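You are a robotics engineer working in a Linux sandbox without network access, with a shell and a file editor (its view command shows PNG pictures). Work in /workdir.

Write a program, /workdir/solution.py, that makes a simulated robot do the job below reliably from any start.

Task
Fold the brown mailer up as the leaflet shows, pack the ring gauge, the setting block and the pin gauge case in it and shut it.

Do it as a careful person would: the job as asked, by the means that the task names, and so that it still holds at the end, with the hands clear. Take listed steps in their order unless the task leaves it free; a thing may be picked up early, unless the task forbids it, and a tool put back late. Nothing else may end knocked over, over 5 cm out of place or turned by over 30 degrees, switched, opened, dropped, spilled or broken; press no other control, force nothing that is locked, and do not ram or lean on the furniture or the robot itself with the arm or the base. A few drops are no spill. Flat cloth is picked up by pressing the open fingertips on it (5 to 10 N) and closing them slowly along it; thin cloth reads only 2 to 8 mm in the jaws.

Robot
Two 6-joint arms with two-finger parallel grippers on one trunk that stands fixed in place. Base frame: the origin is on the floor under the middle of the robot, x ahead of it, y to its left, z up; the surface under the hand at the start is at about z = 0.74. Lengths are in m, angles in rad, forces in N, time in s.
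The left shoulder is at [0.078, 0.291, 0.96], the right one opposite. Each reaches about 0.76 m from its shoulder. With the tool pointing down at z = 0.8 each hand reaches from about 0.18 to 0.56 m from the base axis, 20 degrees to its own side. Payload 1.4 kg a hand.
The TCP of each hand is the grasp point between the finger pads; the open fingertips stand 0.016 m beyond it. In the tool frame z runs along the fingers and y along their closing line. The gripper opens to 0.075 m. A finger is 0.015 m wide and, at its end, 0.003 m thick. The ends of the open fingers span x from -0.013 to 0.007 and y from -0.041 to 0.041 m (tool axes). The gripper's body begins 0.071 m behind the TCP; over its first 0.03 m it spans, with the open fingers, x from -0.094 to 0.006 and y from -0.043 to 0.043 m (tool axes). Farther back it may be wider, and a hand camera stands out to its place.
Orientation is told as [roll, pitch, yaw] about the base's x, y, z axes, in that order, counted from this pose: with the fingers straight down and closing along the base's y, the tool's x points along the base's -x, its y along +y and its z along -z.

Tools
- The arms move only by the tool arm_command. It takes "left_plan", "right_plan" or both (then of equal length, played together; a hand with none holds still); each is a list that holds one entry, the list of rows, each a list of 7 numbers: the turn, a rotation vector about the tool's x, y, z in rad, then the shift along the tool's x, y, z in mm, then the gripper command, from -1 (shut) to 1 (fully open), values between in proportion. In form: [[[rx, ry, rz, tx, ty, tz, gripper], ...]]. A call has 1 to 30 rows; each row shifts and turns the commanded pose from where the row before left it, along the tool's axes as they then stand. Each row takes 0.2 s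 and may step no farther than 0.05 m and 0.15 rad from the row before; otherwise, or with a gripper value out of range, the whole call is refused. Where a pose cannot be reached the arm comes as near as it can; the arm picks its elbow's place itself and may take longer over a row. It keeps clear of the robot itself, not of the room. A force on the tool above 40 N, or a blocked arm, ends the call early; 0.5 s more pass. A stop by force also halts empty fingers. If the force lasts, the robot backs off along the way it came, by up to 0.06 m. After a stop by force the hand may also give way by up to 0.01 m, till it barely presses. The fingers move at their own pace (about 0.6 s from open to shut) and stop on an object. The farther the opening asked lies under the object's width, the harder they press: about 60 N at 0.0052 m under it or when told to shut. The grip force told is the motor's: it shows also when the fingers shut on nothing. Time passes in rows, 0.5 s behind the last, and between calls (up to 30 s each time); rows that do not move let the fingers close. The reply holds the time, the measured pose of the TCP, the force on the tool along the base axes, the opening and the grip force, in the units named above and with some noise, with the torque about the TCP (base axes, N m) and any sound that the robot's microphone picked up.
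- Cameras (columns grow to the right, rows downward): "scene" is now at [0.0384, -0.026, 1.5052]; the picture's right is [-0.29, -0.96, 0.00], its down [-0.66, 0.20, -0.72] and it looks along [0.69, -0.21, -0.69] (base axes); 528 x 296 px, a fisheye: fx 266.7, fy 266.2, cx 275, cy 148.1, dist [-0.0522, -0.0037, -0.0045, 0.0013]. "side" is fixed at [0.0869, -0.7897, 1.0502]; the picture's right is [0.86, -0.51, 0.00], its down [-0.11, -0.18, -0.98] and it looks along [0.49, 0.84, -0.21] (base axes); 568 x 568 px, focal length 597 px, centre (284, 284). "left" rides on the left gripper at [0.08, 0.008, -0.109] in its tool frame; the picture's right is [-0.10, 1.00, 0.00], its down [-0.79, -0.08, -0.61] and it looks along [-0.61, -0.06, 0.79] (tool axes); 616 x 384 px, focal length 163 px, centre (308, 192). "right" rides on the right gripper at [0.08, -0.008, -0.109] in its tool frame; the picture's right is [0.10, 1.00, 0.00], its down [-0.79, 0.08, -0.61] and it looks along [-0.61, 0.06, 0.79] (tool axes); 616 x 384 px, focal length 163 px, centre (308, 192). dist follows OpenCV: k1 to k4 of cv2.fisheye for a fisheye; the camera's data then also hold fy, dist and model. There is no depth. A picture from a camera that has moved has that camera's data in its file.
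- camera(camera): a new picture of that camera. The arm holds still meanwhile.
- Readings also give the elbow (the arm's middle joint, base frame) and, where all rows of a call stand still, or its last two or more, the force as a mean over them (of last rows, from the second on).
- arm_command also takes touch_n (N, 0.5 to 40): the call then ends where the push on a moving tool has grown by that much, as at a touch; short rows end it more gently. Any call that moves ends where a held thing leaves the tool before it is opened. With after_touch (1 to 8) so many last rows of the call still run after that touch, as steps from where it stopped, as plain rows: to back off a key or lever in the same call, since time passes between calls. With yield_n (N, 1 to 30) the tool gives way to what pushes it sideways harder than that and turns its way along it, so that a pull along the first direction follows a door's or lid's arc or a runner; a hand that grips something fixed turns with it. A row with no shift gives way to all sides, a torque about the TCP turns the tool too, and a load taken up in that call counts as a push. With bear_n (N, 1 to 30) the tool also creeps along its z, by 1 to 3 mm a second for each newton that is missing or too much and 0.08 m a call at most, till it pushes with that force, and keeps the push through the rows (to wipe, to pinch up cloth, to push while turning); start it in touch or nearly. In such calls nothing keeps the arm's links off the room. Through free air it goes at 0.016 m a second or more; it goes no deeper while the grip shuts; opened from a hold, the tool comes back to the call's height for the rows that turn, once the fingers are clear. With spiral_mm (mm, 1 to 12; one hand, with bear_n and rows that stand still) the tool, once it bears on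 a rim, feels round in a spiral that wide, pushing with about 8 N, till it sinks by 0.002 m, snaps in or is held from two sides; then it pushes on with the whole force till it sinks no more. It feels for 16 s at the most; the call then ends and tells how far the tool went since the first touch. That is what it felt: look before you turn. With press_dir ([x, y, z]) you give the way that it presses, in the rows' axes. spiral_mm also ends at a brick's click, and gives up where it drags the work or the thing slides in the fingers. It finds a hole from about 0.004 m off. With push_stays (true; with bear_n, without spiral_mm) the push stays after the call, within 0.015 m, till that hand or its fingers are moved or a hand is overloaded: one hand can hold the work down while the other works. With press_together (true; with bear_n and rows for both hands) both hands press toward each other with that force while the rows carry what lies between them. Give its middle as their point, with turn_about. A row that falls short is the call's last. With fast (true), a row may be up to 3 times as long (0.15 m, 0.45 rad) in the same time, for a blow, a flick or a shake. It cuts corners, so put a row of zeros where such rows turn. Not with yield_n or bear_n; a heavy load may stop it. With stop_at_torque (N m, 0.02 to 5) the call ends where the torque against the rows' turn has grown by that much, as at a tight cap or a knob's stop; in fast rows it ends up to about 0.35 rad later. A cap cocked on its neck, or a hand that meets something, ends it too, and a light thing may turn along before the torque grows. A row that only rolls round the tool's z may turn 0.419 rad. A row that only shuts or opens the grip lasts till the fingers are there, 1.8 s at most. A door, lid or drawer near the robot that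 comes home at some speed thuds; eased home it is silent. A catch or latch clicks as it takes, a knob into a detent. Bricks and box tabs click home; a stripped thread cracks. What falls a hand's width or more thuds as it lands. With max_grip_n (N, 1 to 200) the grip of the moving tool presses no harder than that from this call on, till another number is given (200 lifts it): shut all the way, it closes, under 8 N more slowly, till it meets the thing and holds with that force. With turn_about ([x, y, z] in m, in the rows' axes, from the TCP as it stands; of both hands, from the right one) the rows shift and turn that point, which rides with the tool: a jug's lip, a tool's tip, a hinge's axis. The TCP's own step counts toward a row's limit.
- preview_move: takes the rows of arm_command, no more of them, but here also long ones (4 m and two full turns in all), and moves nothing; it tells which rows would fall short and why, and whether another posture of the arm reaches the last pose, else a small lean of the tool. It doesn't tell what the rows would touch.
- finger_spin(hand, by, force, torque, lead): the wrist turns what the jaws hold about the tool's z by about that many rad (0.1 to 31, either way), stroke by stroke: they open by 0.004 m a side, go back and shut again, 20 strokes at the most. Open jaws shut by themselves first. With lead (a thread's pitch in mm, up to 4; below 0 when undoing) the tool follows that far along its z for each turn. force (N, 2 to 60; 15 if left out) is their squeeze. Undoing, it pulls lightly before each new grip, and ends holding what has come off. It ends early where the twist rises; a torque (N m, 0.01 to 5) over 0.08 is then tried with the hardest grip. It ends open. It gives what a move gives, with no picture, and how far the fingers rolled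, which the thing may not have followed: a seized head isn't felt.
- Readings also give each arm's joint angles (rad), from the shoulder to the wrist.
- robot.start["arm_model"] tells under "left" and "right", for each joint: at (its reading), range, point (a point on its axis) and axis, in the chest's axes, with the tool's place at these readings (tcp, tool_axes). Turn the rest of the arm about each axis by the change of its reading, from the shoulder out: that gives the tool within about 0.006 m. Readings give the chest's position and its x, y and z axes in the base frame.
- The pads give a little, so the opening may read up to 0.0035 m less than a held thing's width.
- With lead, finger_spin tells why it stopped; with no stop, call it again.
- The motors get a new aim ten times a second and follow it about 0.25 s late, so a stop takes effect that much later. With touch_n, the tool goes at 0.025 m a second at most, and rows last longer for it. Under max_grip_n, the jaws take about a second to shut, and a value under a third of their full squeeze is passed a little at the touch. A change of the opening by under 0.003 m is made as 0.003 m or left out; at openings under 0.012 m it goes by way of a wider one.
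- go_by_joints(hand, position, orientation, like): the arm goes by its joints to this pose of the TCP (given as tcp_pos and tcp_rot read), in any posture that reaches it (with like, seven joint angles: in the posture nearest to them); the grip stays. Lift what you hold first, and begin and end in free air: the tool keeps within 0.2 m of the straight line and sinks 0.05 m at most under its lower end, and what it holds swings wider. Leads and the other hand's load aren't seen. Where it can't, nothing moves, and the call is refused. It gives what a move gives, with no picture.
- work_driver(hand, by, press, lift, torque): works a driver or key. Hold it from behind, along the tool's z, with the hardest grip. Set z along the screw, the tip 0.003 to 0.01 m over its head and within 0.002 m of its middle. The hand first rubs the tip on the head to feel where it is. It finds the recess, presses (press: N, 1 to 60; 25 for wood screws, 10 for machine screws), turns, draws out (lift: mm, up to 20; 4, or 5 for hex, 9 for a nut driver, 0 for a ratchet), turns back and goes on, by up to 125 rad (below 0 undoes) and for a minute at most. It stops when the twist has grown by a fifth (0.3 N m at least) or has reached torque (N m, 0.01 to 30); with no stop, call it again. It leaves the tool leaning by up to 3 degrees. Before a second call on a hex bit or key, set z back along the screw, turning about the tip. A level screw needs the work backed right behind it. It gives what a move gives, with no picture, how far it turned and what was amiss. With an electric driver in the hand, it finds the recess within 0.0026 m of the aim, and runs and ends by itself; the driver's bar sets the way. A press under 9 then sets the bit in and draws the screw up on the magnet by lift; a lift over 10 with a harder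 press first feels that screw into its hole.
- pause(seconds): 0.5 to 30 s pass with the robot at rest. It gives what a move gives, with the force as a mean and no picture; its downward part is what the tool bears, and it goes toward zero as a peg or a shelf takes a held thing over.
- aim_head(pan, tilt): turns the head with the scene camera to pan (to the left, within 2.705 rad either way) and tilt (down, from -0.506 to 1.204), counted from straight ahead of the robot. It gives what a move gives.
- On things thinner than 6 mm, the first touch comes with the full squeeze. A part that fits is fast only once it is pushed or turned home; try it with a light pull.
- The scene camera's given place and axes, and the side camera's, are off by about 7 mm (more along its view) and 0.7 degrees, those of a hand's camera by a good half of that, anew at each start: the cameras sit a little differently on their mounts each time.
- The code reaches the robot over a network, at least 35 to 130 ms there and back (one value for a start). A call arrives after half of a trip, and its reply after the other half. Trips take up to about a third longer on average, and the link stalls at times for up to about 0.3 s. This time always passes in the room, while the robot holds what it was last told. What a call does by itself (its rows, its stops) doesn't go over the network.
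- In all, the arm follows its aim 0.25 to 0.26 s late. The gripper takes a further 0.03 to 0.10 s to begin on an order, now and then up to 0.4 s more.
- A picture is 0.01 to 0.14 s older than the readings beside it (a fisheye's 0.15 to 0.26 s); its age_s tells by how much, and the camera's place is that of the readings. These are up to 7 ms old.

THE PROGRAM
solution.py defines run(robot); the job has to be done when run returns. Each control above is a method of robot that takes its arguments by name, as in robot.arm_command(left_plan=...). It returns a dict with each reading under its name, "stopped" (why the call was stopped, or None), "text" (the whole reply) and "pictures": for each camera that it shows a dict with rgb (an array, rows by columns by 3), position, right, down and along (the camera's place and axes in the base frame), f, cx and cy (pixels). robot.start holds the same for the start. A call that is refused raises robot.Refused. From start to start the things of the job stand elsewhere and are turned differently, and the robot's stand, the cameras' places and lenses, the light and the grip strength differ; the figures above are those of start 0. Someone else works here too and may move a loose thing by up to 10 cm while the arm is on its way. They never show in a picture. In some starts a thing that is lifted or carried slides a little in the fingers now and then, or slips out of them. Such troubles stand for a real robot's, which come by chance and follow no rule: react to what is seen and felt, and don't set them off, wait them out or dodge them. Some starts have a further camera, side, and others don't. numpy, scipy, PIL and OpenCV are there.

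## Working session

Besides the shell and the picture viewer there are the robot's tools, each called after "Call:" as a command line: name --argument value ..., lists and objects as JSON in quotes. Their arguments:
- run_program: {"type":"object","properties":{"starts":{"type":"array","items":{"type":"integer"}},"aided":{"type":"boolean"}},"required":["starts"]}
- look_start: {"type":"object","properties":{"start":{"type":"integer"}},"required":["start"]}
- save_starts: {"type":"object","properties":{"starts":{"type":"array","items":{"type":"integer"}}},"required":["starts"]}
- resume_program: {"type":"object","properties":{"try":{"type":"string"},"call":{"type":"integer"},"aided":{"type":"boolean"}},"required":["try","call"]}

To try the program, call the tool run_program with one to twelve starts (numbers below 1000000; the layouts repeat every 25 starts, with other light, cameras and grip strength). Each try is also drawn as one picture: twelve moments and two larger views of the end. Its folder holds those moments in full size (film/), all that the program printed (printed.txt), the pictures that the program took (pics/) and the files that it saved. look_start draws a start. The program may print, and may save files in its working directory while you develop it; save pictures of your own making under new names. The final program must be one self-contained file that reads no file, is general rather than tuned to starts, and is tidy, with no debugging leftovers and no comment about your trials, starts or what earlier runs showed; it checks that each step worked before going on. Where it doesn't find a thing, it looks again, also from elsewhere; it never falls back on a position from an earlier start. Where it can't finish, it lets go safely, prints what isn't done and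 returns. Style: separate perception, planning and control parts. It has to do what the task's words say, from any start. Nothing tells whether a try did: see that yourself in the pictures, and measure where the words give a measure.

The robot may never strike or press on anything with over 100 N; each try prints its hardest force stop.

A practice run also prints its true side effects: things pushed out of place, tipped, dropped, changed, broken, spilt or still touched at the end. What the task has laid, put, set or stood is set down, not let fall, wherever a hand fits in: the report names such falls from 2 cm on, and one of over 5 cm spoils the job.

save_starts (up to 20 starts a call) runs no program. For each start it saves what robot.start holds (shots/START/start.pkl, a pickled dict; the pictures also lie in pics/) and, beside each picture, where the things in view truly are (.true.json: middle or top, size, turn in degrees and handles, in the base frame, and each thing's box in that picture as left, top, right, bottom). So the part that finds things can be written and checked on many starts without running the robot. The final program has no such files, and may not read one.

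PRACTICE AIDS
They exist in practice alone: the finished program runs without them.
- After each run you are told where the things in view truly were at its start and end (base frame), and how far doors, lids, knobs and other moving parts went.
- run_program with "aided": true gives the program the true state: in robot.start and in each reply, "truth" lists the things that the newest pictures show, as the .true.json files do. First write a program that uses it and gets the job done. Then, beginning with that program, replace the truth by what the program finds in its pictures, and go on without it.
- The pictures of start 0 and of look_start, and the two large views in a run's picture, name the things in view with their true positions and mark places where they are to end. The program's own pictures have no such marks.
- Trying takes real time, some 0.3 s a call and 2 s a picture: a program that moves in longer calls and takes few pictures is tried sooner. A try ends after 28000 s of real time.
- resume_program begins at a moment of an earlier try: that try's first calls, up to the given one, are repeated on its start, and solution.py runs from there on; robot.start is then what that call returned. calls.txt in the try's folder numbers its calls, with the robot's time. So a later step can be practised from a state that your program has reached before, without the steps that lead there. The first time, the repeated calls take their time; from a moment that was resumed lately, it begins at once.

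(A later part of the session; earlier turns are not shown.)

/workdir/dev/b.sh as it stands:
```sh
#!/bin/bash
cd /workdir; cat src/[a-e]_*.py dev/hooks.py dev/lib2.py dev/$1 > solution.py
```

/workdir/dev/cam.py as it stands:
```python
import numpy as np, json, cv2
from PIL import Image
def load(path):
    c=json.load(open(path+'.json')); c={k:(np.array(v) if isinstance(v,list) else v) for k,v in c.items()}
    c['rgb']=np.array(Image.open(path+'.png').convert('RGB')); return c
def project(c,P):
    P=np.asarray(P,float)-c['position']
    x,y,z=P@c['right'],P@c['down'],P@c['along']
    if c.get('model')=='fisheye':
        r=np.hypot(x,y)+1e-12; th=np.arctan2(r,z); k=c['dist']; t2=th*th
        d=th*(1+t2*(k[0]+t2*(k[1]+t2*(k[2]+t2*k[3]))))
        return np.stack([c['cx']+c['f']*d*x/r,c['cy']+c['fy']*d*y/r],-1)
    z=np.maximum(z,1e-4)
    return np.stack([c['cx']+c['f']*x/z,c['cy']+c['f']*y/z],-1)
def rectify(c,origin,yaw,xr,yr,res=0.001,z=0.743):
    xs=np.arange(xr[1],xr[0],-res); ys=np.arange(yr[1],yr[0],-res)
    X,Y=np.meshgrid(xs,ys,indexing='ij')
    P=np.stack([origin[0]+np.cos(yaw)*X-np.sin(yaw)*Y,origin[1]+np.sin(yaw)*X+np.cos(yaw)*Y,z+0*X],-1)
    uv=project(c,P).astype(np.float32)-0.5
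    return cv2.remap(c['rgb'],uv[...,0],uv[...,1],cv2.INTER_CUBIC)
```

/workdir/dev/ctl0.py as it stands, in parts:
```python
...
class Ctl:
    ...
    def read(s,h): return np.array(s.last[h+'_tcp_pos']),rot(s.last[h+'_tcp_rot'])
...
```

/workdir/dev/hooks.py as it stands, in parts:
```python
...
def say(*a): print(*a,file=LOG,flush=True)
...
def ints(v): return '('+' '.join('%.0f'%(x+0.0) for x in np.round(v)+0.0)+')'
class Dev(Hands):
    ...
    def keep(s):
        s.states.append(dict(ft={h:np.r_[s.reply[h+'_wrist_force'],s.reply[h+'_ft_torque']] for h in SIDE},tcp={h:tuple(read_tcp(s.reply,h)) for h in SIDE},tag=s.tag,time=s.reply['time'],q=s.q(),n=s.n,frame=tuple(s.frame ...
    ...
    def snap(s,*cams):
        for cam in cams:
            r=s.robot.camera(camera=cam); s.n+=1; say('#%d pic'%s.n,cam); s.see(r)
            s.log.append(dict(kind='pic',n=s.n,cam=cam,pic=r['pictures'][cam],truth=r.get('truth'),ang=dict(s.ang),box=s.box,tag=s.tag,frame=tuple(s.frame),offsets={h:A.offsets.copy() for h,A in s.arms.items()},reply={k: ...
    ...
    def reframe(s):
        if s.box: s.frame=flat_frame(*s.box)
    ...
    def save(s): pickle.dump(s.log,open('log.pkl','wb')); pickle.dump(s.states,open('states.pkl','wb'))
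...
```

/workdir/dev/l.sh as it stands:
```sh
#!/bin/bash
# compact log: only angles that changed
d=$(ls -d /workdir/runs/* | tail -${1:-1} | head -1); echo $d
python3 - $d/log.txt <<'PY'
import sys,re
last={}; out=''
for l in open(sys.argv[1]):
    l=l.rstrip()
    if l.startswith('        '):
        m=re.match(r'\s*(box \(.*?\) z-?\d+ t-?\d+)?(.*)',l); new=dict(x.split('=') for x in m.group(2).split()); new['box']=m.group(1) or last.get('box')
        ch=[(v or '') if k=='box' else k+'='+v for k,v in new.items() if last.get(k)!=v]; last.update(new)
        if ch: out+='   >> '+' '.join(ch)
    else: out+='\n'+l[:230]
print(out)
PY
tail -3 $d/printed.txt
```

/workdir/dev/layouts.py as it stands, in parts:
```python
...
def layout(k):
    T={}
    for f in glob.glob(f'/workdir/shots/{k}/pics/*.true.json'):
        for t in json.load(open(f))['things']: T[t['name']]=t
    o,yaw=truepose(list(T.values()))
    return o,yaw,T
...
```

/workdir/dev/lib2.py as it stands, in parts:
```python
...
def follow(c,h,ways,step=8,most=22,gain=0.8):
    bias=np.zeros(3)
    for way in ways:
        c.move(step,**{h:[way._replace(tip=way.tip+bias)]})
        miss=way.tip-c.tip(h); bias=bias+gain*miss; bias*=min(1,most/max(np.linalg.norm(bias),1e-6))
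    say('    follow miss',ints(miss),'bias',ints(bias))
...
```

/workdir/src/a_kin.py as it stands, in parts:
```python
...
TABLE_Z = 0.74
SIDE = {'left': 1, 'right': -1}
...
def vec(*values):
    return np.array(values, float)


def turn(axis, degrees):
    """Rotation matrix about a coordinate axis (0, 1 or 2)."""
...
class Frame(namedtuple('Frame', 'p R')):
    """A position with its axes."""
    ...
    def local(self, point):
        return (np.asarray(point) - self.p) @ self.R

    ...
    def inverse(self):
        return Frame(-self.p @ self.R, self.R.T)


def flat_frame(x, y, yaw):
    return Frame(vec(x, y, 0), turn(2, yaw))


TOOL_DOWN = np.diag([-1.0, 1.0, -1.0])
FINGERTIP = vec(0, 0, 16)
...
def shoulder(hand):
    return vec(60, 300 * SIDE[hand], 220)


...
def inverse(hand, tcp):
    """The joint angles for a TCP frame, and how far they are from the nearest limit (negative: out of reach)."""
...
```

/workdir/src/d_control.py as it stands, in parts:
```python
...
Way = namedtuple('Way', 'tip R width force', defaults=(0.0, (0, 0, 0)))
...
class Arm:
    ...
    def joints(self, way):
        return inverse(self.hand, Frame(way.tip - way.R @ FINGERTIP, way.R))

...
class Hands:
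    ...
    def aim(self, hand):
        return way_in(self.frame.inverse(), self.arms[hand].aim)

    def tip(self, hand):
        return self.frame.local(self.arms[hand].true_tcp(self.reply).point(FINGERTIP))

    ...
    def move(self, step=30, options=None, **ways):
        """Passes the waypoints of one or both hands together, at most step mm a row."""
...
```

```bash
cd /workdir/dev; for f in flatfit.py calfit.py exp_cal.py layouts.py; do echo "### $f"; cat $f; done
```

```text
### flatfit.py
import numpy as np, cv2, pickle
from scipy.spatial.transform import Rotation as Rot
from scipy.ndimage import map_coordinates
from scipy.optimize import least_squares
from cam import *
HALF=np.array([(-134.5,10),(-134.5,100),(-131.5,136),(-117,159.5),(-67,159.5),(-63.5,156),(-63,161),(-63,178),(-59.5,179),(-59.5,183),(-55.5,254),(55.5,254),(59.5,183),(59.5,179),(63,178),(63,161),(63.5,156),(67,159.5),(117,159.5),(131.5,136),(134.5,100),(136.5,100),(140,111),(148,124),(165,142),(189,157.5),(223,157.5),(246,93),(253.5,92),(253.5,88),(303,88),(316,83),(321,70),(321,0)],float)/1000
def outline(H): return np.vstack([H,H[-2::-1]*[1,-1]])
def samples(poly,ds=0.005,closed=False):
    P=[];N=[]
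    for a,b in zip(poly[:-1],poly[1:]):
        L=np.linalg.norm(b-a)
        if L<0.012: continue
        n=int(L/ds); t=(b-a)/L
        for u in (np.arange(n)+0.5)/n:
            if min(u,1-u)*L<0.002: continue
            P.append(a+(b-a)*u);N.append([-t[1],t[0]])
    return np.array(P),np.array(N)
def brown(rgb):
    f=cv2.GaussianBlur(rgb.astype(np.float32),(0,0),0.6)+8
    return np.log(f[...,0]/f[...,1])+0.3*np.log(f[...,1]/f[...,2])
def moved(c,x):
    d=dict(c); R=Rot.from_rotvec(x[3:]).as_matrix()
    d['position']=c['position']+x[:3]
    for k in ['right','down','along']: d[k]=R@c[k]
    return d
def fit(c,origin,yaw,H=HALF,z=0.7428):
    P,N=samples(outline(H)); Rm=Rot.from_euler('z',yaw).as_matrix()
    P=np.c_[P,0*P[:,0]]@Rm.T+[origin[0],origin[1],z]; N=np.c_[N,0*N[:,0]]@Rm.T
    B=brown(c['rgb']); G=c['rgb'].astype(np.float32).mean(2); x=np.zeros(6); h,w=B.shape
    T=np.cross(N,[0,0,1])
    for rng_ in [25,18,12,8,5,3,3]:
        d=moved(c,x); uv=project(d,P); t=project(d,P+T*1e-3)-uv; t/=np.linalg.norm(t,axis=1)[:,None]+1e-12; n=np.c_[-t[:,1],t[:,0]]
        n*=np.sign(((project(d,P+N*1e-3)-uv)*n).sum(1))[:,None]
        s=np.arange(-rng_-2,rng_+2.01,0.5); S=uv[:,None]+n[:,None]*s[None,:,None]
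        co=[S[...,1]-0.5,S[...,0]-0.5]
        v=map_coordinates(B,co,order=1,cval=np.nan); g=map_coordinates(G,co,order=1,cval=0)
        e=np.nan_to_num(v[:,:-6]-v[:,6:]); e[(g[:,6:]<0.5*g[:,:-6])]=0
        k=e.argmax(1); ii=np.arange(len(k)); ok=(e[ii,k]>0.12)&(k>0)&(k<e.shape[1]-1)&((P-d['position'])@d['along']>0.02)
        k=np.clip(k,1,e.shape[1]-2); a,b,cc=e[ii,k-1],e[ii,k],e[ii,k+1]
        off=s[3:-3][k]+0.5*np.clip(0.5*(a-cc)/(a-2*b+cc-1e-9),-1,1)
        Q=(uv+n*off[:,None])[ok]
        if ok.sum()<20: return None
        r=least_squares(lambda x:np.r_[((project(moved(c,x),P[ok])-Q)*n[ok]).sum(1),x[:3]*30,x[3:]*5],x,loss='cauchy',f_scale=max(0.5,rng_/5),x_scale=[.01]*3+[.03]*3)
        x=r.x
    res=r.fun[:-6]
    return x,ok.sum(),np.median(np.abs(res))
def truepose(things):
    T={t['name'][13:]:t for t in things if t['name'].startswith('brown mailer')}
    ref={'':(0,0),'front wall':(-98,0),'back wall':(98.2,0),'left inner wall':(0,219),'right inner wall':(0,-219),'left outer wall':(0,139.9),'right outer wall':(0,-139.9),'left wall top':(0,180),'right wall top':(0,-180),'left front ear':(-96.7,127.6),'right front ear':(-96.7,-127.6),'left back ear':(96.6,127.7),'right back ear':(96.6,-127.7)}
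    A=np.array([ref[k] for k in T if k in ref])/1000;B=np.array([T[k]['centre'][:2] for k in T if k in ref])
    a=A-A.mean(0);b=B-B.mean(0); yaw=np.arctan2((a[:,0]*b[:,1]-a[:,1]*b[:,0]).sum(),(a*b).sum())
    R=np.array([[np.cos(yaw),-np.sin(yaw)],[np.sin(yaw),np.cos(yaw)]])
    return B.mean(0)-R@A.mean(0),yaw
if __name__=='__main__':
    import sys
    acc=[]
    for run in ['005_start2','005_start3']:
        L=pickle.load(open(f'../runs/{run}/log.pkl','rb')); pics=[l for l in L if l['kind']=='pic']
        th=pics[0]['truth']; o,yaw=truepose(th['things'] if isinstance(th,dict) else th); out=[]
        for l in pics:
            r=fit(l['pic'],o,yaw)
            if r is None: print('none'); continue
            x,n,res=r; out.append((l,x,n,res))
            if len(sys.argv)>1: print(l['cam'],(x[:3]*1000).round(1),np.degrees(x[3:]).round(1),n,round(res,2))
            if l['cam']!='scene' and res<0.6:
                d=moved(l['pic'],x); im=rectify(d,o,yaw,(-0.15,0.34),(-0.27,0.27),0.0005,0.7428)[:980,:1080].astype(np.float32)
                wimg=dict(d); hh,ww=d['rgb'].shape[:2]; U,V=np.meshgrid(np.arange(ww),np.arange(hh)); ray=d['along']+((U-308)/163)[...,None]*d['right']+((V-192)/163)[...,None]*d['down']
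                wimg['rgb']=((np.maximum(-ray[...,2],0)**3/(d['position'][2]-0.74)**2)**2*cv2.erode((d['rgb'].mean(2)>75).astype(np.uint8),np.ones((5,5)))).astype(np.float32)
                wt=np.maximum(rectify(wimg,o,yaw,(-0.15,0.34),(-0.27,0.27),0.0005,0.7428)[:980,:1080],0); acc.append((im,wt))
        pickle.dump((o,yaw,out),open(f'fit_{run}.pkl','wb'))
    M=sum(a*w[...,None] for a,w in acc)/(sum(w for a,w in acc)[...,None]+1e-9); np.save('mean.npy',M)
    M=np.ascontiguousarray(M.clip(0,255).astype(np.uint8))
    for p in outline(HALF): cv2.circle(M,(int(round((0.27-p[1])*2000)),int(round((0.34-p[0])*2000))),2,(255,0,0),-1)
    Image.fromarray(M).save('/tmp/a.png')
### calfit.py
from flatfit import *
from kin import *
import sys
def campose(c): return c['position'],np.c_[c['right'],c['down'],c['along']]
def gravity(h,q):
    # rough joint torques from point masses
    s=SIDE[h]
    def pts(q):
        p,R=fk(h,q); z1=0.264*np.cos(q[1]); z2=z1+L2*np.cos(q[1]+q[2]-A2); z3=z2+L3*np.cos(q[1]+q[2]+q[3])
        return 9.81*(1.4*z1/2+1.0*(z1+z2)/2+0.47*z2+0.4*z3+0.75*(p+R@[-0.04,0,-0.1])[2])
    return np.array([(pts(q+1e-4*e)-pts(q))/1e-4 for e in np.eye(6)])
for run in sys.argv[1:]:
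    o,yaw,out=pickle.load(open(f'fit_{run}.pkl','rb'))
    for h in SIDE:
        D=[]
        for l,x,n,res in out:
            if l['cam']!=h or res>0.5: continue
            r=l['reply']; p,R=np.array(r[h+'_tcp_pos']),rot(r[h+'_tcp_rot']); q=ik(h,p,R)[0]; qc=ik(h,*l['cmd'][h])[0]
            cp,cR=campose(l['pic']); tp,tR=campose(moved(l['pic'],x))
            D.append((q,qc,R.T@(cp-p),R.T@cR,tp,tR,gravity(h,q)))
        mp=np.mean([d[2] for d in D],0); mR=Rot.from_matrix([d[3] for d in D]).mean().as_matrix()
        def resid(x,mode):
            E=[]
            for q,qc,_,_,tp,tR,g in D:
                dq=x[:6].copy()
                if mode>=1: dq-=x[12:18]*g
                if mode>=2: dq-=x[18:24]*np.tanh((qc-q)/0.003)
                if mode>=3: dq-=x[24:30]*np.tanh(g/0.05)
                p,R=fk(h,q+dq); cp=p+R@(mp+x[6:9]); cR=R@Rot.from_rotvec(x[9:12]).as_matrix()@mR
                # error at fingertip and in angle
                tip=cR.T@(p-cp); E.append(np.r_[(tp+tR@tip-p)*1000,np.degrees(Rot.from_matrix(tR@cR.T).as_rotvec())*3])
            return np.array(E)
        print(run,h,len(D),mp.round(4),'raw',resid(np.zeros(30),0).mean(0).round(1),resid(np.zeros(30),0).std(0).round(1))
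        for mode in range(4):
            r=least_squares(lambda x:np.r_[resid(x,mode).ravel(),x[:6]/0.05,x[6:9]/0.004,x[9:12]/0.008,x[12:]/0.05],np.zeros(30),loss='soft_l1',f_scale=1.5)
            x=r.x; print('  ',mode,resid(x,mode).std(0).round(2),'off',np.degrees(x[:6]).round(1),'mnt',(x[6:9]*1000).round(1),np.degrees(x[9:12]).round(1),*[np.degrees(x[12+6*i:18+6*i]).round(2) for i in range(mode)])
        G=np.array([d[6] for d in D]); E=np.array([d[0]-d[1] for d in D]); print('   track mean',np.degrees(E.mean(0)).round(2),'std',np.degrees(E.std(0)).round(2),'max',np.degrees(abs(E).max(0)).round(2),'grav',G.mean(0).round(1),G.std(0).round(1))
### exp_cal.py
def run(robot):
    c=Ctl(robot); rng=np.random.default_rng(1)
    T={t['name']:t for t in (robot.start['truth']['things'] if isinstance(robot.start['truth'],dict) else robot.start['truth'])}
    ctr=np.array(T['brown mailer']['centre'])
    park={h:(np.array([0.3,0.42*SIDE[h],0.97]),rot([0,0,0])) for h in SIDE}
    c.move(left=[park['left']],right=[park['right']])
    robot.aim_head(pan=0,tilt=1.1); c.look('scene')
    for h in SIDE:
        s=SIDE[h]
        for k in range(24):
            while True:
                p=ctr+[rng.uniform(-0.1,0.15),s*rng.uniform(-0.05,0.25),rng.uniform(0.05,0.17)]
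                R=rot([rng.uniform(-0.7,0.7),rng.uniform(-0.6,0.5),0])@Rz(rng.uniform(-1.2,1.9)*s)
                camp=p+R@[0.08,0,-0.109]; d=ctr+[0.05,0,0]-camp; d/=np.linalg.norm(d)
                if d@(R@[-0.3,0,0.95])<0.75: continue
                pa=c.path(h,[(p,R)],0.04,0.14)
                if all(ik(h,a,b)[1]>0.1 and min((a+b@v)[0] for v in [[0.1,0,-0.11],[-0.094,0,-0.08],[0,0.05,-0.08],[0,-0.05,-0.08]])>0.2 and min((a+b@v)[2] for v in [[0.1,0,-0.11],[-0.094,0.04,-0.07],[-0.094,-0.04,-0.07],[0,0.04,0.016],[0,-0.04,0.016]])>0.775 for a,b,_ in pa): break
            c.move(**{h:[(p,R),(p,R)]}); c.look(h)
        c.move(**{h:[park[h]]})
    c.save()
### layouts.py
import json,glob,numpy as np,pickle
from flatfit import *
def layout(k):
    T={}
    for f in glob.glob(f'/workdir/shots/{k}/pics/*.true.json'):
        for t in json.load(open(f))['things']: T[t['name']]=t
    o,yaw=truepose(list(T.values()))
    return o,yaw,T
if __name__=='__main__':
  ims=[]
  for k in range(25):
    o,yaw,T=layout(k); R=np.array([[np.cos(yaw),-np.sin(yaw)],[np.sin(yaw),np.cos(yaw)]])
    s='%2d (%.3f %.3f) %4.0f '%(k,*o,np.degrees(yaw))
    for n in ['ring gauge','setting block','pin gauge case']:
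        if n in T: s+=' %s %s'%(n[:4],(R.T@(np.array(T[n]['centre'][:2])-o)*1000).round().astype(int))
    print(s,[n for n in T if not n.startswith('brown') and n not in['ring gauge','setting block','pin gauge case']])
    c=load(f'/workdir/shots/{k}/pics/000_scene')
    im=rectify(c,(0,0),0,(0.1,0.95),(-0.65,0.65),0.0035,0.741).copy()
    P=outline(HALF)@R.T+o
    cv2.polylines(im,[np.c_[(0.65-P[:,1])/0.0035,(0.95-P[:,0])/0.0035].astype(np.int32)],True,(255,0,0))
    for n in ['ring gauge','setting block','pin gauge case']:
        if n in T: p=T[n]['centre']; cv2.circle(im,(int((0.65-p[1])/0.0035),int((0.95-p[0])/0.0035)),8,(255,255,0))
    cv2.putText(im,str(k),(5,20),0,0.7,(0,255,0),2)
    ims.append(im)
  W=np.vstack([np.hstack(ims[i:i+5]) for i in range(0,25,5)]); Image.fromarray(W).save('/tmp/a.png')
```

```bash
cd /workdir; python3 -c "
from PIL import Image
a=Image.open('runs/069_start2/pics/282_scene.png').convert('RGB').resize((1056,592),Image.LANCZOS)
b=Image.open('runs/069_start2/pics/283_side.png').convert('RGB').crop((100,150,500,520)).resize((640,592),Image.LANCZOS)
W=Image.new('RGB',(1696,592)); W.paste(a,(0,0)); W.paste(b,(1056,0)); W.save('/tmp/a.png')"; tail -30 runs/069_start2/log.txt | cut -c1-250; tail -5 runs/069_start2/calls.txt | cut -c1-200
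```

```text
      lean 35.4 out -1.5 grip 21.8 tab 97.0 0.74
#213 517s press | r (38 -110 17) err(-4 5 -5) F(-2 -1 23) w9.2
      lean 35.3 out -1.5 grip 23.0 tab 97.0 0.74
#214 518s press | r (38 -110 17) err(-6 3 -8) F(-2 -1 24) w9.2
        box (376 6 -3) z0 t0 B=88 Lfe=90 Lo=90 Lt=93 Li=88 Rfe=90 Rbe=90 Ro=90 Rt=87 Ri=93 Lbe=90
      lean 35.0 out -1.8 grip 22.7 tab 97.0 0.72
#215 519s press | r (38 -110 17) err(-7 1 -10) F(-2 -1 28) w9.2
      lean 34.7 out -2.2 grip 22.9 tab 97.0 0.71
#216 520s press | r (38 -110 17) err(-8 1 -11) F(-2 -1 27) w9.2
      lean 34.6 out -2.3 grip 22.4 tab 97.0 0.69
#217 521s press | r (38 -110 17) err(-8 1 -11) F(-3 -1 30) w9.2
        box (376 6 -3) z0 t0 B=88 Lfe=90 Lo=90 Lt=93 Li=88 Rfe=90 Rbe=90 Ro=90 Rt=88 Ri=93 Lbe=90
      lean 34.5 out -2.5 grip 22.5 tab 96.9 0.65
#218 522s press | r (38 -110 17) err(-8 0 -11) F(-2 0 30) w9.2
        box (376 6 -3) z0 t0 B=88 Lfe=90 Lo=90 Lt=93 Li=88 Rfe=90 Rbe=90 Ro=90 Rt=88 Ri=92 Lbe=90
      lean 34.5 out -2.5 grip 22.5 tab 97.0 0.59
#219 523s press | r (38 -110 17) err(-8 0 -12) F(-3 -1 32) w9.2
        box (376 6 -3) z0 t0 B=88 Lfe=90 Lo=90 Lt=93 Li=88 Rfe=90 Rbe=90 Ro=90 Rt=89 Ri=91 Lbe=90
      lean 34.5 out -2.5 grip 22.5 tab 97.0 0.49
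#220 524s press | r (38 -110 17) err(-9 0 -12) F(-3 -1 34) w9.2
        box (376 6 -3) z0 t0 B=88 Lfe=90 Lo=90 Lt=93 Li=88 Rfe=90 Rbe=90 Ro=90 Rt=90 Ri=90 Lbe=90
      lean 34.5 out -2.7 grip 22.0 tab 97.0 0.35
#221 527s press | r (38 -110 30) err(-2 -3 -2) F(1 1 -2) w40.5
        box (376 4 -3) z1 t0 Lfe=90 Lo=90 Lt=92 Li=88 Rfe=90 Rbe=90 Ro=90 Rt=93 Ri=87 Lbe=90 Rw=1
#222 530s press | l (3 97 26) err(29 -12 27) F(-1 0 0) w39.8
        box (396 -8 -1) z0 t0 Lfe=90 Lo=90 Lt=91 Li=89 Rfe=90 Rbe=90 Ro=90 Rt=93 Ri=87 Lbe=90 Lw=2
#223 534s press | l (-20 280 160) err(17 -9 23) F(-4 -2 -2) w39.8 | r (-20 -280 160) err(1 -1 2) F(0 0 0) w40.5
        box (396 -8 -1) z0 t0 Lfe=90 Lo=90 Lt=91 Li=89 Rfe=90 Rbe=90 Ro=90 Rt=93 Ri=87 Rw=1 Lw=2
#225 pic scene
#226 pic side
222 529.7 s arm_command
223 534.5 s arm_command
224 535.7 s aim_head
225 535.8 s camera
226 535.9 s camera
```

View /tmp/a.png

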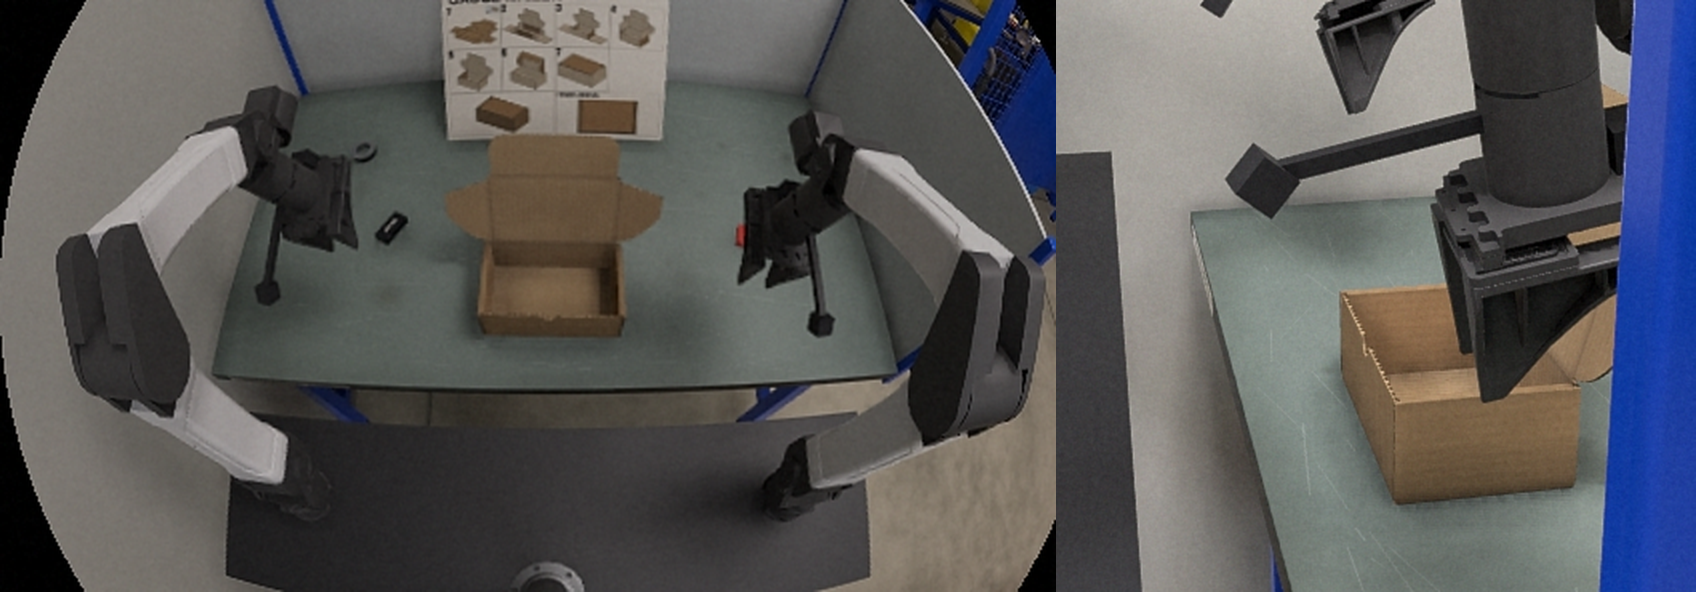

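```bash
cd /workdir/dev; cat > reach.py <<'E'
exec(open('/workdir/src/a_kin.py').read())
import json,glob
from layouts import layout
def grasp(h,p,axis,lean,tilt):
    R=turn(2,axis)@turn(0,tilt)@turn(1,-lean)@TOOL_DOWN
    return inverse(h,Frame(vec(p[0],p[1],6)-R@FINGERTIP,R))[1]
for k in range(25):
    o,yaw,T=layout(k); s='%2d box %4.0f %4.0f %3.0f |'%(k,*(o*1000),np.degrees(yaw))
    for n,h in [('ring gauge','left'),('setting block','left'),('pin gauge case','right')]:
        if n not in T: s+=' %s ?'%n[:4]; continue
        t=T[n]; p=np.array(t['centre'][:2])*1000; y=t['yaw']+(0 if t['size'][0]>=t['size'][1] else 90)
        ax=np.arange(0,360,15) if n[0]=='r' else [y,y+180]
        m=max(grasp(h,p,a,24,0) for a in ax); m2=max(grasp(h,p,a,l,tl) for a in ax for l in (24,35,45) for tl in (-15,-8,0,8,15))
        s+=' %s %4.0f %4.0f y%4.0f d%3.0f m%3.0f/%3.0f |'%(n[:3],*p,y%180,np.linalg.norm(p-shoulder(h)[:2]),m,m2)
    print(s)
print(T['ring gauge'],T['setting block'],T['pin gauge case'])
for l in (24,35,40,45,50):
    print(l,max(d for d in range(400,800,5) if grasp('left',(60+d,300),0,l,0)>5))
E
python3 reach.py
```

```text
 0 box  406  -30  22 | rin  526  323 y 169 d467 m 66/ 72 | set  338  319 y 137 d279 m 32/ 46 | pin  623 -304 y  59 d563 m  1/ 47 |
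 1 box  306    0 -18 | rin  392  327 y 132 d333 m 50/ 57 | set  501  241 y 158 d445 m 71/ 71 | pin  315 -308 y 179 d255 m 21/ 23 |
 2 box  390   31   2 | rin  727  368 y  75 d670 m-36/ 13 | set  535  274 y 149 d476 m 57/ 73 | pin  511 -377 y  75 d458 m 29/ 29 |
 3 box  349   -5  -8 | rin  485  338 y 155 d427 m 70/ 71 | set  506  159 y 115 d468 m 54/ 69 | pin  476 -406 y  40 d429 m 62/ 63 |
 4 box  376   -2   8 | rin  260  260 y  88 d204 m 23/ 36 | set  438  394 y 144 d390 m 61/ 61 | pin  447 -426 y  24 d407 m 64/ 64 |
 5 box  328 -159  17 | rin  256  138 y 100 d254 m 32/ 44 | set  552  188 y  57 d505 m 25/ 47 | pin  271 -491 y  21 d285 m 37/ 47 |
 6 box  417   23 -13 | rin  493  340 y  89 d435 m 71/ 71 | set  592  166 y  24 d549 m 18/ 68 | pin  382 -516 y  33 d388 m 48/ 49 |
 7 box  375  -25  11 | rin  448  342 y 136 d390 m 62/ 66 | set  659  227 y 126 d603 m-13/ 38 | pin  626 -335 y   2 d567 m 16/ 61 |
 8 box  291   31 -21 | rin  487  234 y  42 d432 m 71/ 71 | set  495  388 y  28 d444 m 71/ 71 | pin  470 -290 y 159 d410 m 62/ 66 |
 9 box  318   57  -6 | rin  341  346 y 155 d285 m 39/ 51 | set  521  230 y  98 d466 m 42/ 42 | pin  502 -295 y 153 d442 m 72/ 72 |
10 box  293   13 -14 | rin  480  149 y 173 d446 m 73/ 73 | set  461  264 y   1 d403 m 58/ 61 | pin  285 -409 y 144 d250 m 20/ 25 |
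11 box  269 -123   9 | rin  284  201 y 103 d245 m 30/ 43 | set  534  247 y  56 d477 m 43/ 55 | pin  467 -393 y 156 d417 m 63/ 67 |
12 box  433   38  -1 | rin  609  238 y 157 d552 m 23/ 69 | set  329  373 y  63 d279 m 32/ 47 | pin  402 -363 y  47 d348 m 52/ 56 |
13 box  347 -122  31 | rin  390  222 y  10 d339 m 51/ 60 | set  577  155 y 147 d537 m 29/ 71 | pin  522 -357 y  54 d466 m 49/ 56 |
14 box  433   25  -6 | rin  622  319 y  59 d562 m 18/ 67 | set  663  247 y   9 d605 m -4/ 45 | pin  735 -171 y   7 d687 m-44/  1 |
15 box  351  -77  -7 | rin  504  277 y  35 d445 m 72/ 72 | set  526  120 y 124 d500 m 43/ 73 | pin  555 -375 y 104 d501 m 28/ 49 |
16 box  319  -98   7 | rin  524  288 y   7 d464 m 67/ 73 | set  594  107 y 158 d568 m 15/ 60 | pin  521 -351 y 132 d464 m 59/ 71 |
17 box  283  -13 -24 | rin  468  212 y  99 d417 m 68/ 69 | set  477  145 y   6 d445 m 73/ 73 | pin  487 -472 y 177 d460 m 67/ 73 |
18 box  253   26  -6 | rin  449  208 y 178 d400 m 63/ 66 | set  383  268 y 110 d325 m 48/ 48 | pin  441 -376 y  38 d389 m 61/ 61 |
19 box  288 -125  -4 | rin  483   92 y  23 d471 m 63/ 72 | set  433  211 y  20 d383 m 56/ 62 | pin  445 -594 y 167 d484 m 54/ 71 |
20 box  426  -46  -1 | rin  549  441 y  81 d509 m 45/ 72 | set  466  324 y 109 d407 m 40/ 41 | pin  500 -381 y  76 d447 m 27/ 27 |
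21 box  297   47  -4 | rin  275  379 y  48 d229 m 29/ 41 | set  522  422 y 168 d478 m 57/ 71 | pin  458 -261 y  69 d400 m 52/ 53 |
22 box  369   27   3 | rin  666  331 y 120 d607 m -4/ 45 | set  262  249 y   6 d208 m 11/ 20 | pin  513 -418 y  66 d468 m 34/ 34 |
23 box  363  -85  26 | rin  329  267 y 130 d271 m 36/ 47 | set  493  252 y 103 d436 m 44/ 45 | pin  323 -384 y  88 d276 m 38/ 38 |
24 box  438  -43 -32 | rin  644  222 y  23 d589 m  5/ 53 | set  509  366 y  55 d454 m 62/ 71 | pin  510 -505 y 159 d494 m 52/ 72 |
{'name': 'ring gauge', 'centre': [0.644, 0.222, 0.748], 'size': [0.052, 0.052, 0.016], 'yaw': 23.0, 'tilt': 0, 'foot_top_z': [0.74, 0.756]} {'name': 'setting block', 'centre': [0.509, 0.366, 0.748], 'size': [0.06, 0.028, 0.016], 'yaw': -125.0, 'tilt': 0, 'foot_top_z': [0.74, 0.756], 'box': [269, 211, 290, 229]} {'name': 'pin gauge case', 'centre': [0.51, -0.505, 0.748], 'size': [0.085, 0.04, 0.016], 'yaw': 159.0, 'tilt': 0, 'foot_top_z': [0.74, 0.756], 'box': [0, 232, 6, 241]}
24 585
35 635
40 655
45 675
50 690
```

```bash
cd /workdir/dev; cat > exp22.py <<'E'
SIZE={'ring gauge':52,'setting block':28,'pin gauge case':40}
def resync(c,h):
    A=c.arms[h]; rot=Rotation.from_matrix(A.command.R@TOOL_DOWN.T).as_euler('xyz')
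    c.reply=c.robot.go_by_joints(hand=h,position=[float(v) for v in A.command.p/1000+[0,0,TABLE_Z]],orientation=[float(v) for v in rot]); c.n+=1; c.keep(); say('resync',ints(c.tip(h)-c.aim(h).tip),c.reply['text'][:200])
def item(c,n):
    t=c.items[n]; return vec(t['centre'][0]*1000,t['centre'][1]*1000,0),t['yaw']
def best(c,h,p,axes,leans,tilts=(0,)):
    def R(a,l,t): return turn(2,a)@turn(0,t)@turn(1,-l)@TOOL_DOWN
    return max(((c.arms[h].joints(Way(p+[0,0,6],R(a,l,t)))[1],a,l,t,R(a,l,t)) for a in axes for l in leans for t in tilts),key=lambda v:min(v[0],25)-abs((v[1]+180)%360-180)/30)
def pick(c,h,n,p,R):
    c.frame=flat_frame(0,0,0); w=min(SIZE[n]+30,75); z=4+7*abs(R[2,0]); up=-R[:,2]*0.5+[0,0,0.5]; c.tag='pick'
    c.move(**{h:[Way(p+up*110,R,w),Way(p+up*60,R,w)]}); c.snap(h)
    follow(c,h,[Way(p+up*30,R,w),Way(p+[0,0,z+6],R,w),Way(p+[0,0,z],R,w)],10)
    a=c.aim(h); c.move(5,**{h:[a._replace(width=SIZE[n])]+[a._replace(width=SIZE[n]-10)]*3}); c.carrying=True
    c.move(8,**{h:[a._replace(width=SIZE[n]-10,tip=a.tip+[0,0,15])]}); say(c.reply[h+'_grip_force']); return z
def pack(c,h,n,y,tilt):
    p,yaw=item(c,n); axes=np.arange(0,360,15) if n[0]=='r' else [yaw,yaw+180]
    m,a,l,t,R=best(c,h,p,axes,[24])
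    if m<8:
        m,a,l,t,R=best(c,h,p,axes,[42]); z=pick(c,h,n,p,R); q=vec(520,SIDE[h]*330,0); w=SIZE[n]-10
        c.move(15,**{h:[Way(q+[0,0,z+15],R,w)]}); c.move(5,**{h:[Way(q+[0,0,z],R,w,(0,0,-2))]}); c.carrying=False; c.move(5,**{h:[Way(q+[0,0,z],R,w+30)]}); c.move(**{h:[Way(q+[0,0,60],R,w+30)]}); c.snap(h)
        p,yaw=item(c,n); m,a,l,t,R=best(c,h,p,axes,[24])
    say(n,m,a); z=pick(c,h,n,p,R); c.reframe(); w=SIZE[n]-10; c.tag='place'
    def P(z,w,y=y,F=0): return W(h,0,y,z,180,tilt,24,w,(0,0,F))
    c.move(20,**{h:[P(25,w,230),P(115,w,180),P(115,w),P(100,w)]}); c.snap(h)
    follow(c,h,[P(60,w),P(25,w),P(z+6,w)],10); a=c.aim(h); c.move(3,**{h:[a._replace(tip=a.tip-[0,0,3],force=vec(0,0,-3))]}); c.carrying=False
    a=c.aim(h); c.move(3,**{h:[a._replace(force=vec(0,0,0))]+[a._replace(force=vec(0,0,0),width=SIZE[n]+6)]*2}); c.move(10,**{h:[P(30,SIZE[n]+6),P(110,SIZE[n]+6)]}); c.snap(h); say(ints(c.frame.local(item(c,n)[0])),c.items[n])
    c.move(**{h:[W(h,0,280,140,180,0,20,60)]})
def experiment(c):
    c.reframe(); c.guard=0; resync(c,'left'); c.snap('left','right','scene'); say(list(c.items))
    pack(c,'left','setting block',-4,0); pack(c,'left','ring gauge',47,-6); pack(c,'right','pin gauge case',50,-6); c.snap('scene')
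E
./b.sh exp22.py
```

```text
(no output)
```

Call:
resume_program --try "069_start2" --call 226 --aided true

```text
start 2: the program ran to its end; ended at 632 s after 68 calls; force stops 0; side effects: none; picture: runs/070_start2/film.png
truly, at the start (base frame, m): brown mailer middle [0.389, 0.031, 0.741], turned -88.0 degrees; ring gauge middle [0.727, 0.368, 0.748], turned -105.0 degrees; brown mailer inside top [0.393, 0.031, 0.743], turned -88.0 degrees; setting block middle [0.535, 0.274, 0.748], turned 149.0 degrees; pin gauge case middle [0.511, -0.377, 0.748], turned -105.0 degrees; brown mailer right front ear middle [0.297, -0.1, 0.741], turned to -0.0 degrees (shut 90.0, open 0.0); brown mailer front wall middle [0.292, 0.027, 0.741], turned to 0.0 degrees (shut 90.0, open 0.0); brown mailer right outer wall middle [0.394, -0.109, 0.741], turned to -0.0 degrees (shut 90.0, open 0.0); brown mailer right wall top middle [0.396, -0.149, 0.741], turned to 0.0 degrees (shut 90.0, open 0.0); brown mailer right inner wall middle [0.397, -0.188, 0.741], turned to 0.0 degrees (shut 90.0, open 0.0); brown mailer right back ear middle [0.491, -0.093, 0.741], turned to 0.0 degrees (shut 90.0, open 0.0); brown mailer left front ear middle [0.288, 0.155, 0.741], turned to -0.0 degrees (shut 90.0, open 0.0); brown mailer back wall middle [0.488, 0.034, 0.741], turned to -0.0 degrees (shut 90.0, open 0.0); brown mailer left inner wall middle [0.382, 0.25, 0.741], turned to 0.0 degrees (shut 90.0, open 0.0); brown mailer left outer wall middle [0.385, 0.171, 0.741], turned to 0.0 degrees (shut 90.0, open 0.0); brown mailer left wall top middle [0.383, 0.211, 0.741], turned to 0.0 degrees (shut 90.0, open 0.0)
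truly, at the end (base frame, m): brown mailer middle [0.398, -0.012, 0.741], turned -91.0 degrees; ring gauge middle [0.401, 0.039, 0.751], turned -106.0 degrees; brown mailer inside top [0.402, -0.012, 0.743], turned -91.0 degrees; setting block middle [0.547, 0.221, 0.748], turned 138.0 degrees; pin gauge case middle [0.4, -0.064, 0.751], turned -177.0 degrees; brown mailer left lid wing middle [0.478, 0.106, 0.873], turned to 2.3 degrees (shut 90.0, open 0.0); brown mailer right lid wing middle [0.474, -0.132, 0.872], turned to 1.1 degrees (shut 90.0, open 0.0); brown mailer left wall top middle [0.399, 0.089, 0.814], turned to 90.8 degrees (shut 90.0, open 0.0); brown mailer right wall top middle [0.396, -0.112, 0.814], turned to 92.7 degrees (shut 90.0, open 0.0); brown mailer left outer wall middle [0.399, 0.092, 0.778], turned to 89.6 degrees (shut 90.0, open 0.0); brown mailer left inner wall middle [0.399, 0.085, 0.778], turned to 88.7 degrees (shut 90.0, open 0.0); brown mailer left back ear middle [0.433, 0.088, 0.777], turned to 89.6 degrees (shut 90.0, open 0.0); brown mailer right outer wall middle [0.396, -0.115, 0.778], turned to 89.6 degrees (shut 90.0, open 0.0); brown mailer right inner wall middle [0.396, -0.108, 0.778], turned to 86.8 degrees (shut 90.0, open 0.0); brown mailer lid middle [0.476, -0.013, 0.872], turned to -15.4 degrees (shut 90.0, open 0.0); brown mailer front wall middle [0.336, -0.011, 0.778], turned to 90.6 degrees (shut 90.0, open 0.0)
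truly, parts that move: brown mailer right front ear turns from 90 (shut) to 0 (open) degrees: -0 at the start, -0 to 89.9 on the way, 89.6 at the end; brown mailer front wall turns from 90 (shut) to 0 (open) degrees: 0 at the start, 0 to 90.7 on the way, 90.6 at the end; brown mailer right outer wall turns from 90 (shut) to 0 (open) degrees: -0 at the start, -0 to 90.3 on the way, 89.6 at the end; brown mailer right wall top turns from 90 (shut) to 0 (open) degrees: 0 at the start, 0 to 92.7 on the way, 92.7 at the end; brown mailer right inner wall turns from 90 (shut) to 0 (open) degrees: 0 at the start, 0 to 110.3 on the way, 86.8 at the end; brown mailer right back ear turns from 90 (shut) to 0 (open) degrees: 0 at the start, 0 to 90 on the way, 89.5 at the end; brown mailer left front ear turns from 90 (shut) to 0 (open) degrees: -0 at the start, -0 to 89.6 on the way, 89.6 at the end; brown mailer back wall turns from 90 (shut) to 0 (open) degrees: -0 at the start, -0 to 89.4 on the way, 89.4 at the end
```

```bash
cd /workdir/dev; ./l.sh
```

```text
/workdir/runs/070_start2
   >> Lfe=90 Lo=90 Lt=91 Li=89 Lw=2 Rfe=90 Rbe=90 Ro=90 Rt=93 Ri=87 Rw=1 box (396 -8 -1) z0 t0
NOT restored
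resync (0 0 0) time: 536.8
left_tcp_pos: [0.383, 0.2764, 0.9389]
left_tcp_rot: [-0.276, -0.327, 0.012]
left_wrist_force: [0.0, 0.1, 0.3]
left_ft_torque: [-0.02, 0.01, -0.02]
left_width: 0.0398
left_grip_force: 0.1
l
#2 pic left   >> Lid=-15 Lbe=90
#3 pic right   >> F=91
#4 pic scene
['ring gauge', 'setting block', 'pin gauge case']
setting block 57.479771139920445 329.0
#5 539s pick | l (525 280 57) err(-1 0 -1) F(1 0 2) w58.3   >> B=89
#6 pic left
#7 540s pick | l (530 277 29) err(-3 0 -3) F(-1 0 2) w58.3
#8 542s pick | l (538 274 15) err(-1 1 -1) F(-6 1 0) w58.3
#9 542s pick | l (536 273 8) err(1 2 5) F(1 1 5) w58.3
    follow miss (-2 -1 -6) bias (-1 -2 -4)
#10 545s pick | l (536 273 8) err(-2 -1 0) F(0 -1 2) w18.4
#11 546s pick | l (536 273 23) err(-4 -1 -4) F(0 0 -1) w18.4
0.0
#12 551s place | l (0 -4 100) err(0 0 -2) F(0 0 1) w18.4
#13 pic left
#14 553s place | l (0 -4 60) err(-2 1 -2) F(0 0 1) w18.4
#15 554s place | l (1 -4 26) err(-2 1 -2) F(0 0 2) w18.4
#16 555s place | l (2 -5 15) err(-1 1 -1) F(0 0 1) w18.4
    follow miss (-1 0 -1) bias (1 -1 1)
#17 556s place | l (2 -5 12) err(-4 3 -5) F(-1 -1 4) w18.4
#18 558s place | l (2 -5 12) err(-3 5 -4) F(-1 1 1) w34.3   >> box (398 -12 -1) z0 t0
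#19 560s place | l (0 -4 110) err(2 1 0) F(0 1 -2) w34.3
#20 pic left
(147 232 0) {'name': 'setting block', 'centre': [0.547, 0.221, 0.748], 'size': [0.06, 0.028, 0.016], 'yaw': 138.0, 'tilt': 0, 'foot_top_z': [0.74, 0.756]}
#21 563s place | l (0 280 140) err(-1 0 1) F(1 -1 0) w60.4
#22 566s pick | l (707 368 52) err(1 -2 2) F(-10 -2 1) w73.3
#23 pic left
#24 567s pick | l (717 368 26) err(0 -1 1) F(-4 0 1) w73.3
#25 568s pick | l (727 369 14) err(1 -1 1) F(-8 -1 1) w73.3
#26 569s pick | l (726 369 8) err(2 -1 -1) F(8 1 1) w73.3
    follow miss (-1 0 2) bias (-2 1 1)
#27 571s pick | l (726 369 8) err(1 0 -2) F(1 0 1) w50.0
#28 572s pick | l (726 369 23) err(-8 -1 -5) F(0 0 -3) w50.0
52.7
#29 576s pick | l (520 330 24) err(-11 0 -10) F(2 2 -3) w50.0
#30 577s pick | l (520 330 9) err(-7 0 -5) F(-1 0 4) w50.0
#31 578s pick | l (520 330 9) err(-7 -3 -4) F(-3 -1 3) w72.1
#32 579s pick | l (520 330 60) err(2 -1 2) F(0 0 -3) w72.2
#33 pic left
ring gauge 72.35151873024732 0
#34 581s pick | l (498 324 57) err(0 0 -1) F(2 1 1) w75.0
#35 pic left
#36 582s pick | l (504 324 29) err(-4 0 -2) F(-2 0 1) w75.0
#37 583s pick | l (513 324 15) err(0 0 0) F(-5 0 1) w75.0
#38 584s pick | l (511 324 7) err(-2 0 -1) F(0 0 1) w75.0
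    follow miss (1 0 1) bias (1 0 1)
#39 586s pick | l (511 324 7) err(-3 0 -3) F(0 0 4) w49.8
#40 587s pick | l (511 324 22) err(-12 0 -9) F(0 1 -4) w49.8
53.0
#41 592s place | l (0 47 100) err(-5 1 -6) F(1 0 0) w49.8
#42 pic left
#43 593s place | l (0 47 60) err(-6 1 -6) F(-1 1 0) w49.8
#44 595s place | l (5 46 30) err(-4 3 -6) F(2 -1 -1) w49.8
#45 596s place | l (5 44 19) err(-6 4 -6) F(0 -1 2) w49.8
    follow miss (2 -1 1) bias (6 -3 6)
#46 596s place | l (5 44 16) err(-6 4 -4) F(-1 0 6) w49.8
#47 598s place | l (5 44 16) err(-3 2 -3) F(1 0 1) w58.0
#48 601s place | l (0 47 110) err(1 0 1) F(0 0 0) w58.0
#49 pic left
(2 51 0) {'name': 'ring gauge', 'centre': [0.401, 0.039, 0.751], 'size': [0.052, 0.052, 0.016], 'yaw': -106.0, 'tilt': 0, 'foot_top_z': [0.743, 0.759]}
#50 604s place | l (0 280 140) err(-1 0 2) F(2 -1 0) w60.9
pin gauge case 29.156150940992816 75.0
#51 608s pick | r (508 -389 57) err(-1 3 -2) F(-2 0 1) w71.4
#52 pic right
#53 609s pick | r (509 -383 29) err(-2 4 -2) F(1 0 1) w71.4
#54 610s pick | r (512 -380 14) err(-3 4 -2) F(-2 0 1) w71.4
#55 610s pick | r (513 -381 8) err(-4 4 -4) F(-4 1 1) w71.4
    follow miss (2 0 3) bias (4 -4 4)
#56 613s pick | r (513 -381 8) err(-2 4 -3) F(-2 0 1) w39.3
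#57 614s pick | r (513 -381 23) err(-3 4 -3) F(-2 2 -2) w39.3
47.1
#58 620s place | r (0 -50 100) err(-4 0 1) F(0 0 0) w39.3
#59 pic right
#60 621s place | r (0 -50 60) err(-6 0 0) F(0 -1 1) w39.3
#61 623s place | r (5 -50 25) err(-5 -1 0) F(-1 0 1) w39.3
#62 624s place | r (5 -49 13) err(-6 -1 0) F(0 0 0) w39.3
    follow miss (1 1 0) bias (6 1 0)
#63 625s place | r (5 -49 10) err(-7 -1 2) F(-2 0 5) w39.3
#64 627s place | r (5 -49 10) err(-5 -1 0) F(-2 -2 1) w45.6
#65 630s place | r (0 -50 110) err(-1 3 5) F(0 0 0) w45.6
#66 pic right
(3 -52 0) {'name': 'pin gauge case', 'centre': [0.4, -0.064, 0.751], 'size': [0.085, 0.04, 0.016], 'yaw': -177.0, 'tilt': 0, 'foot_top_z': [0.743, 0.759]}
#67 632s place | r (0 -280 140) err(-5 -1 -1) F(2 1 -1) w58.7
#68 pic scene
```

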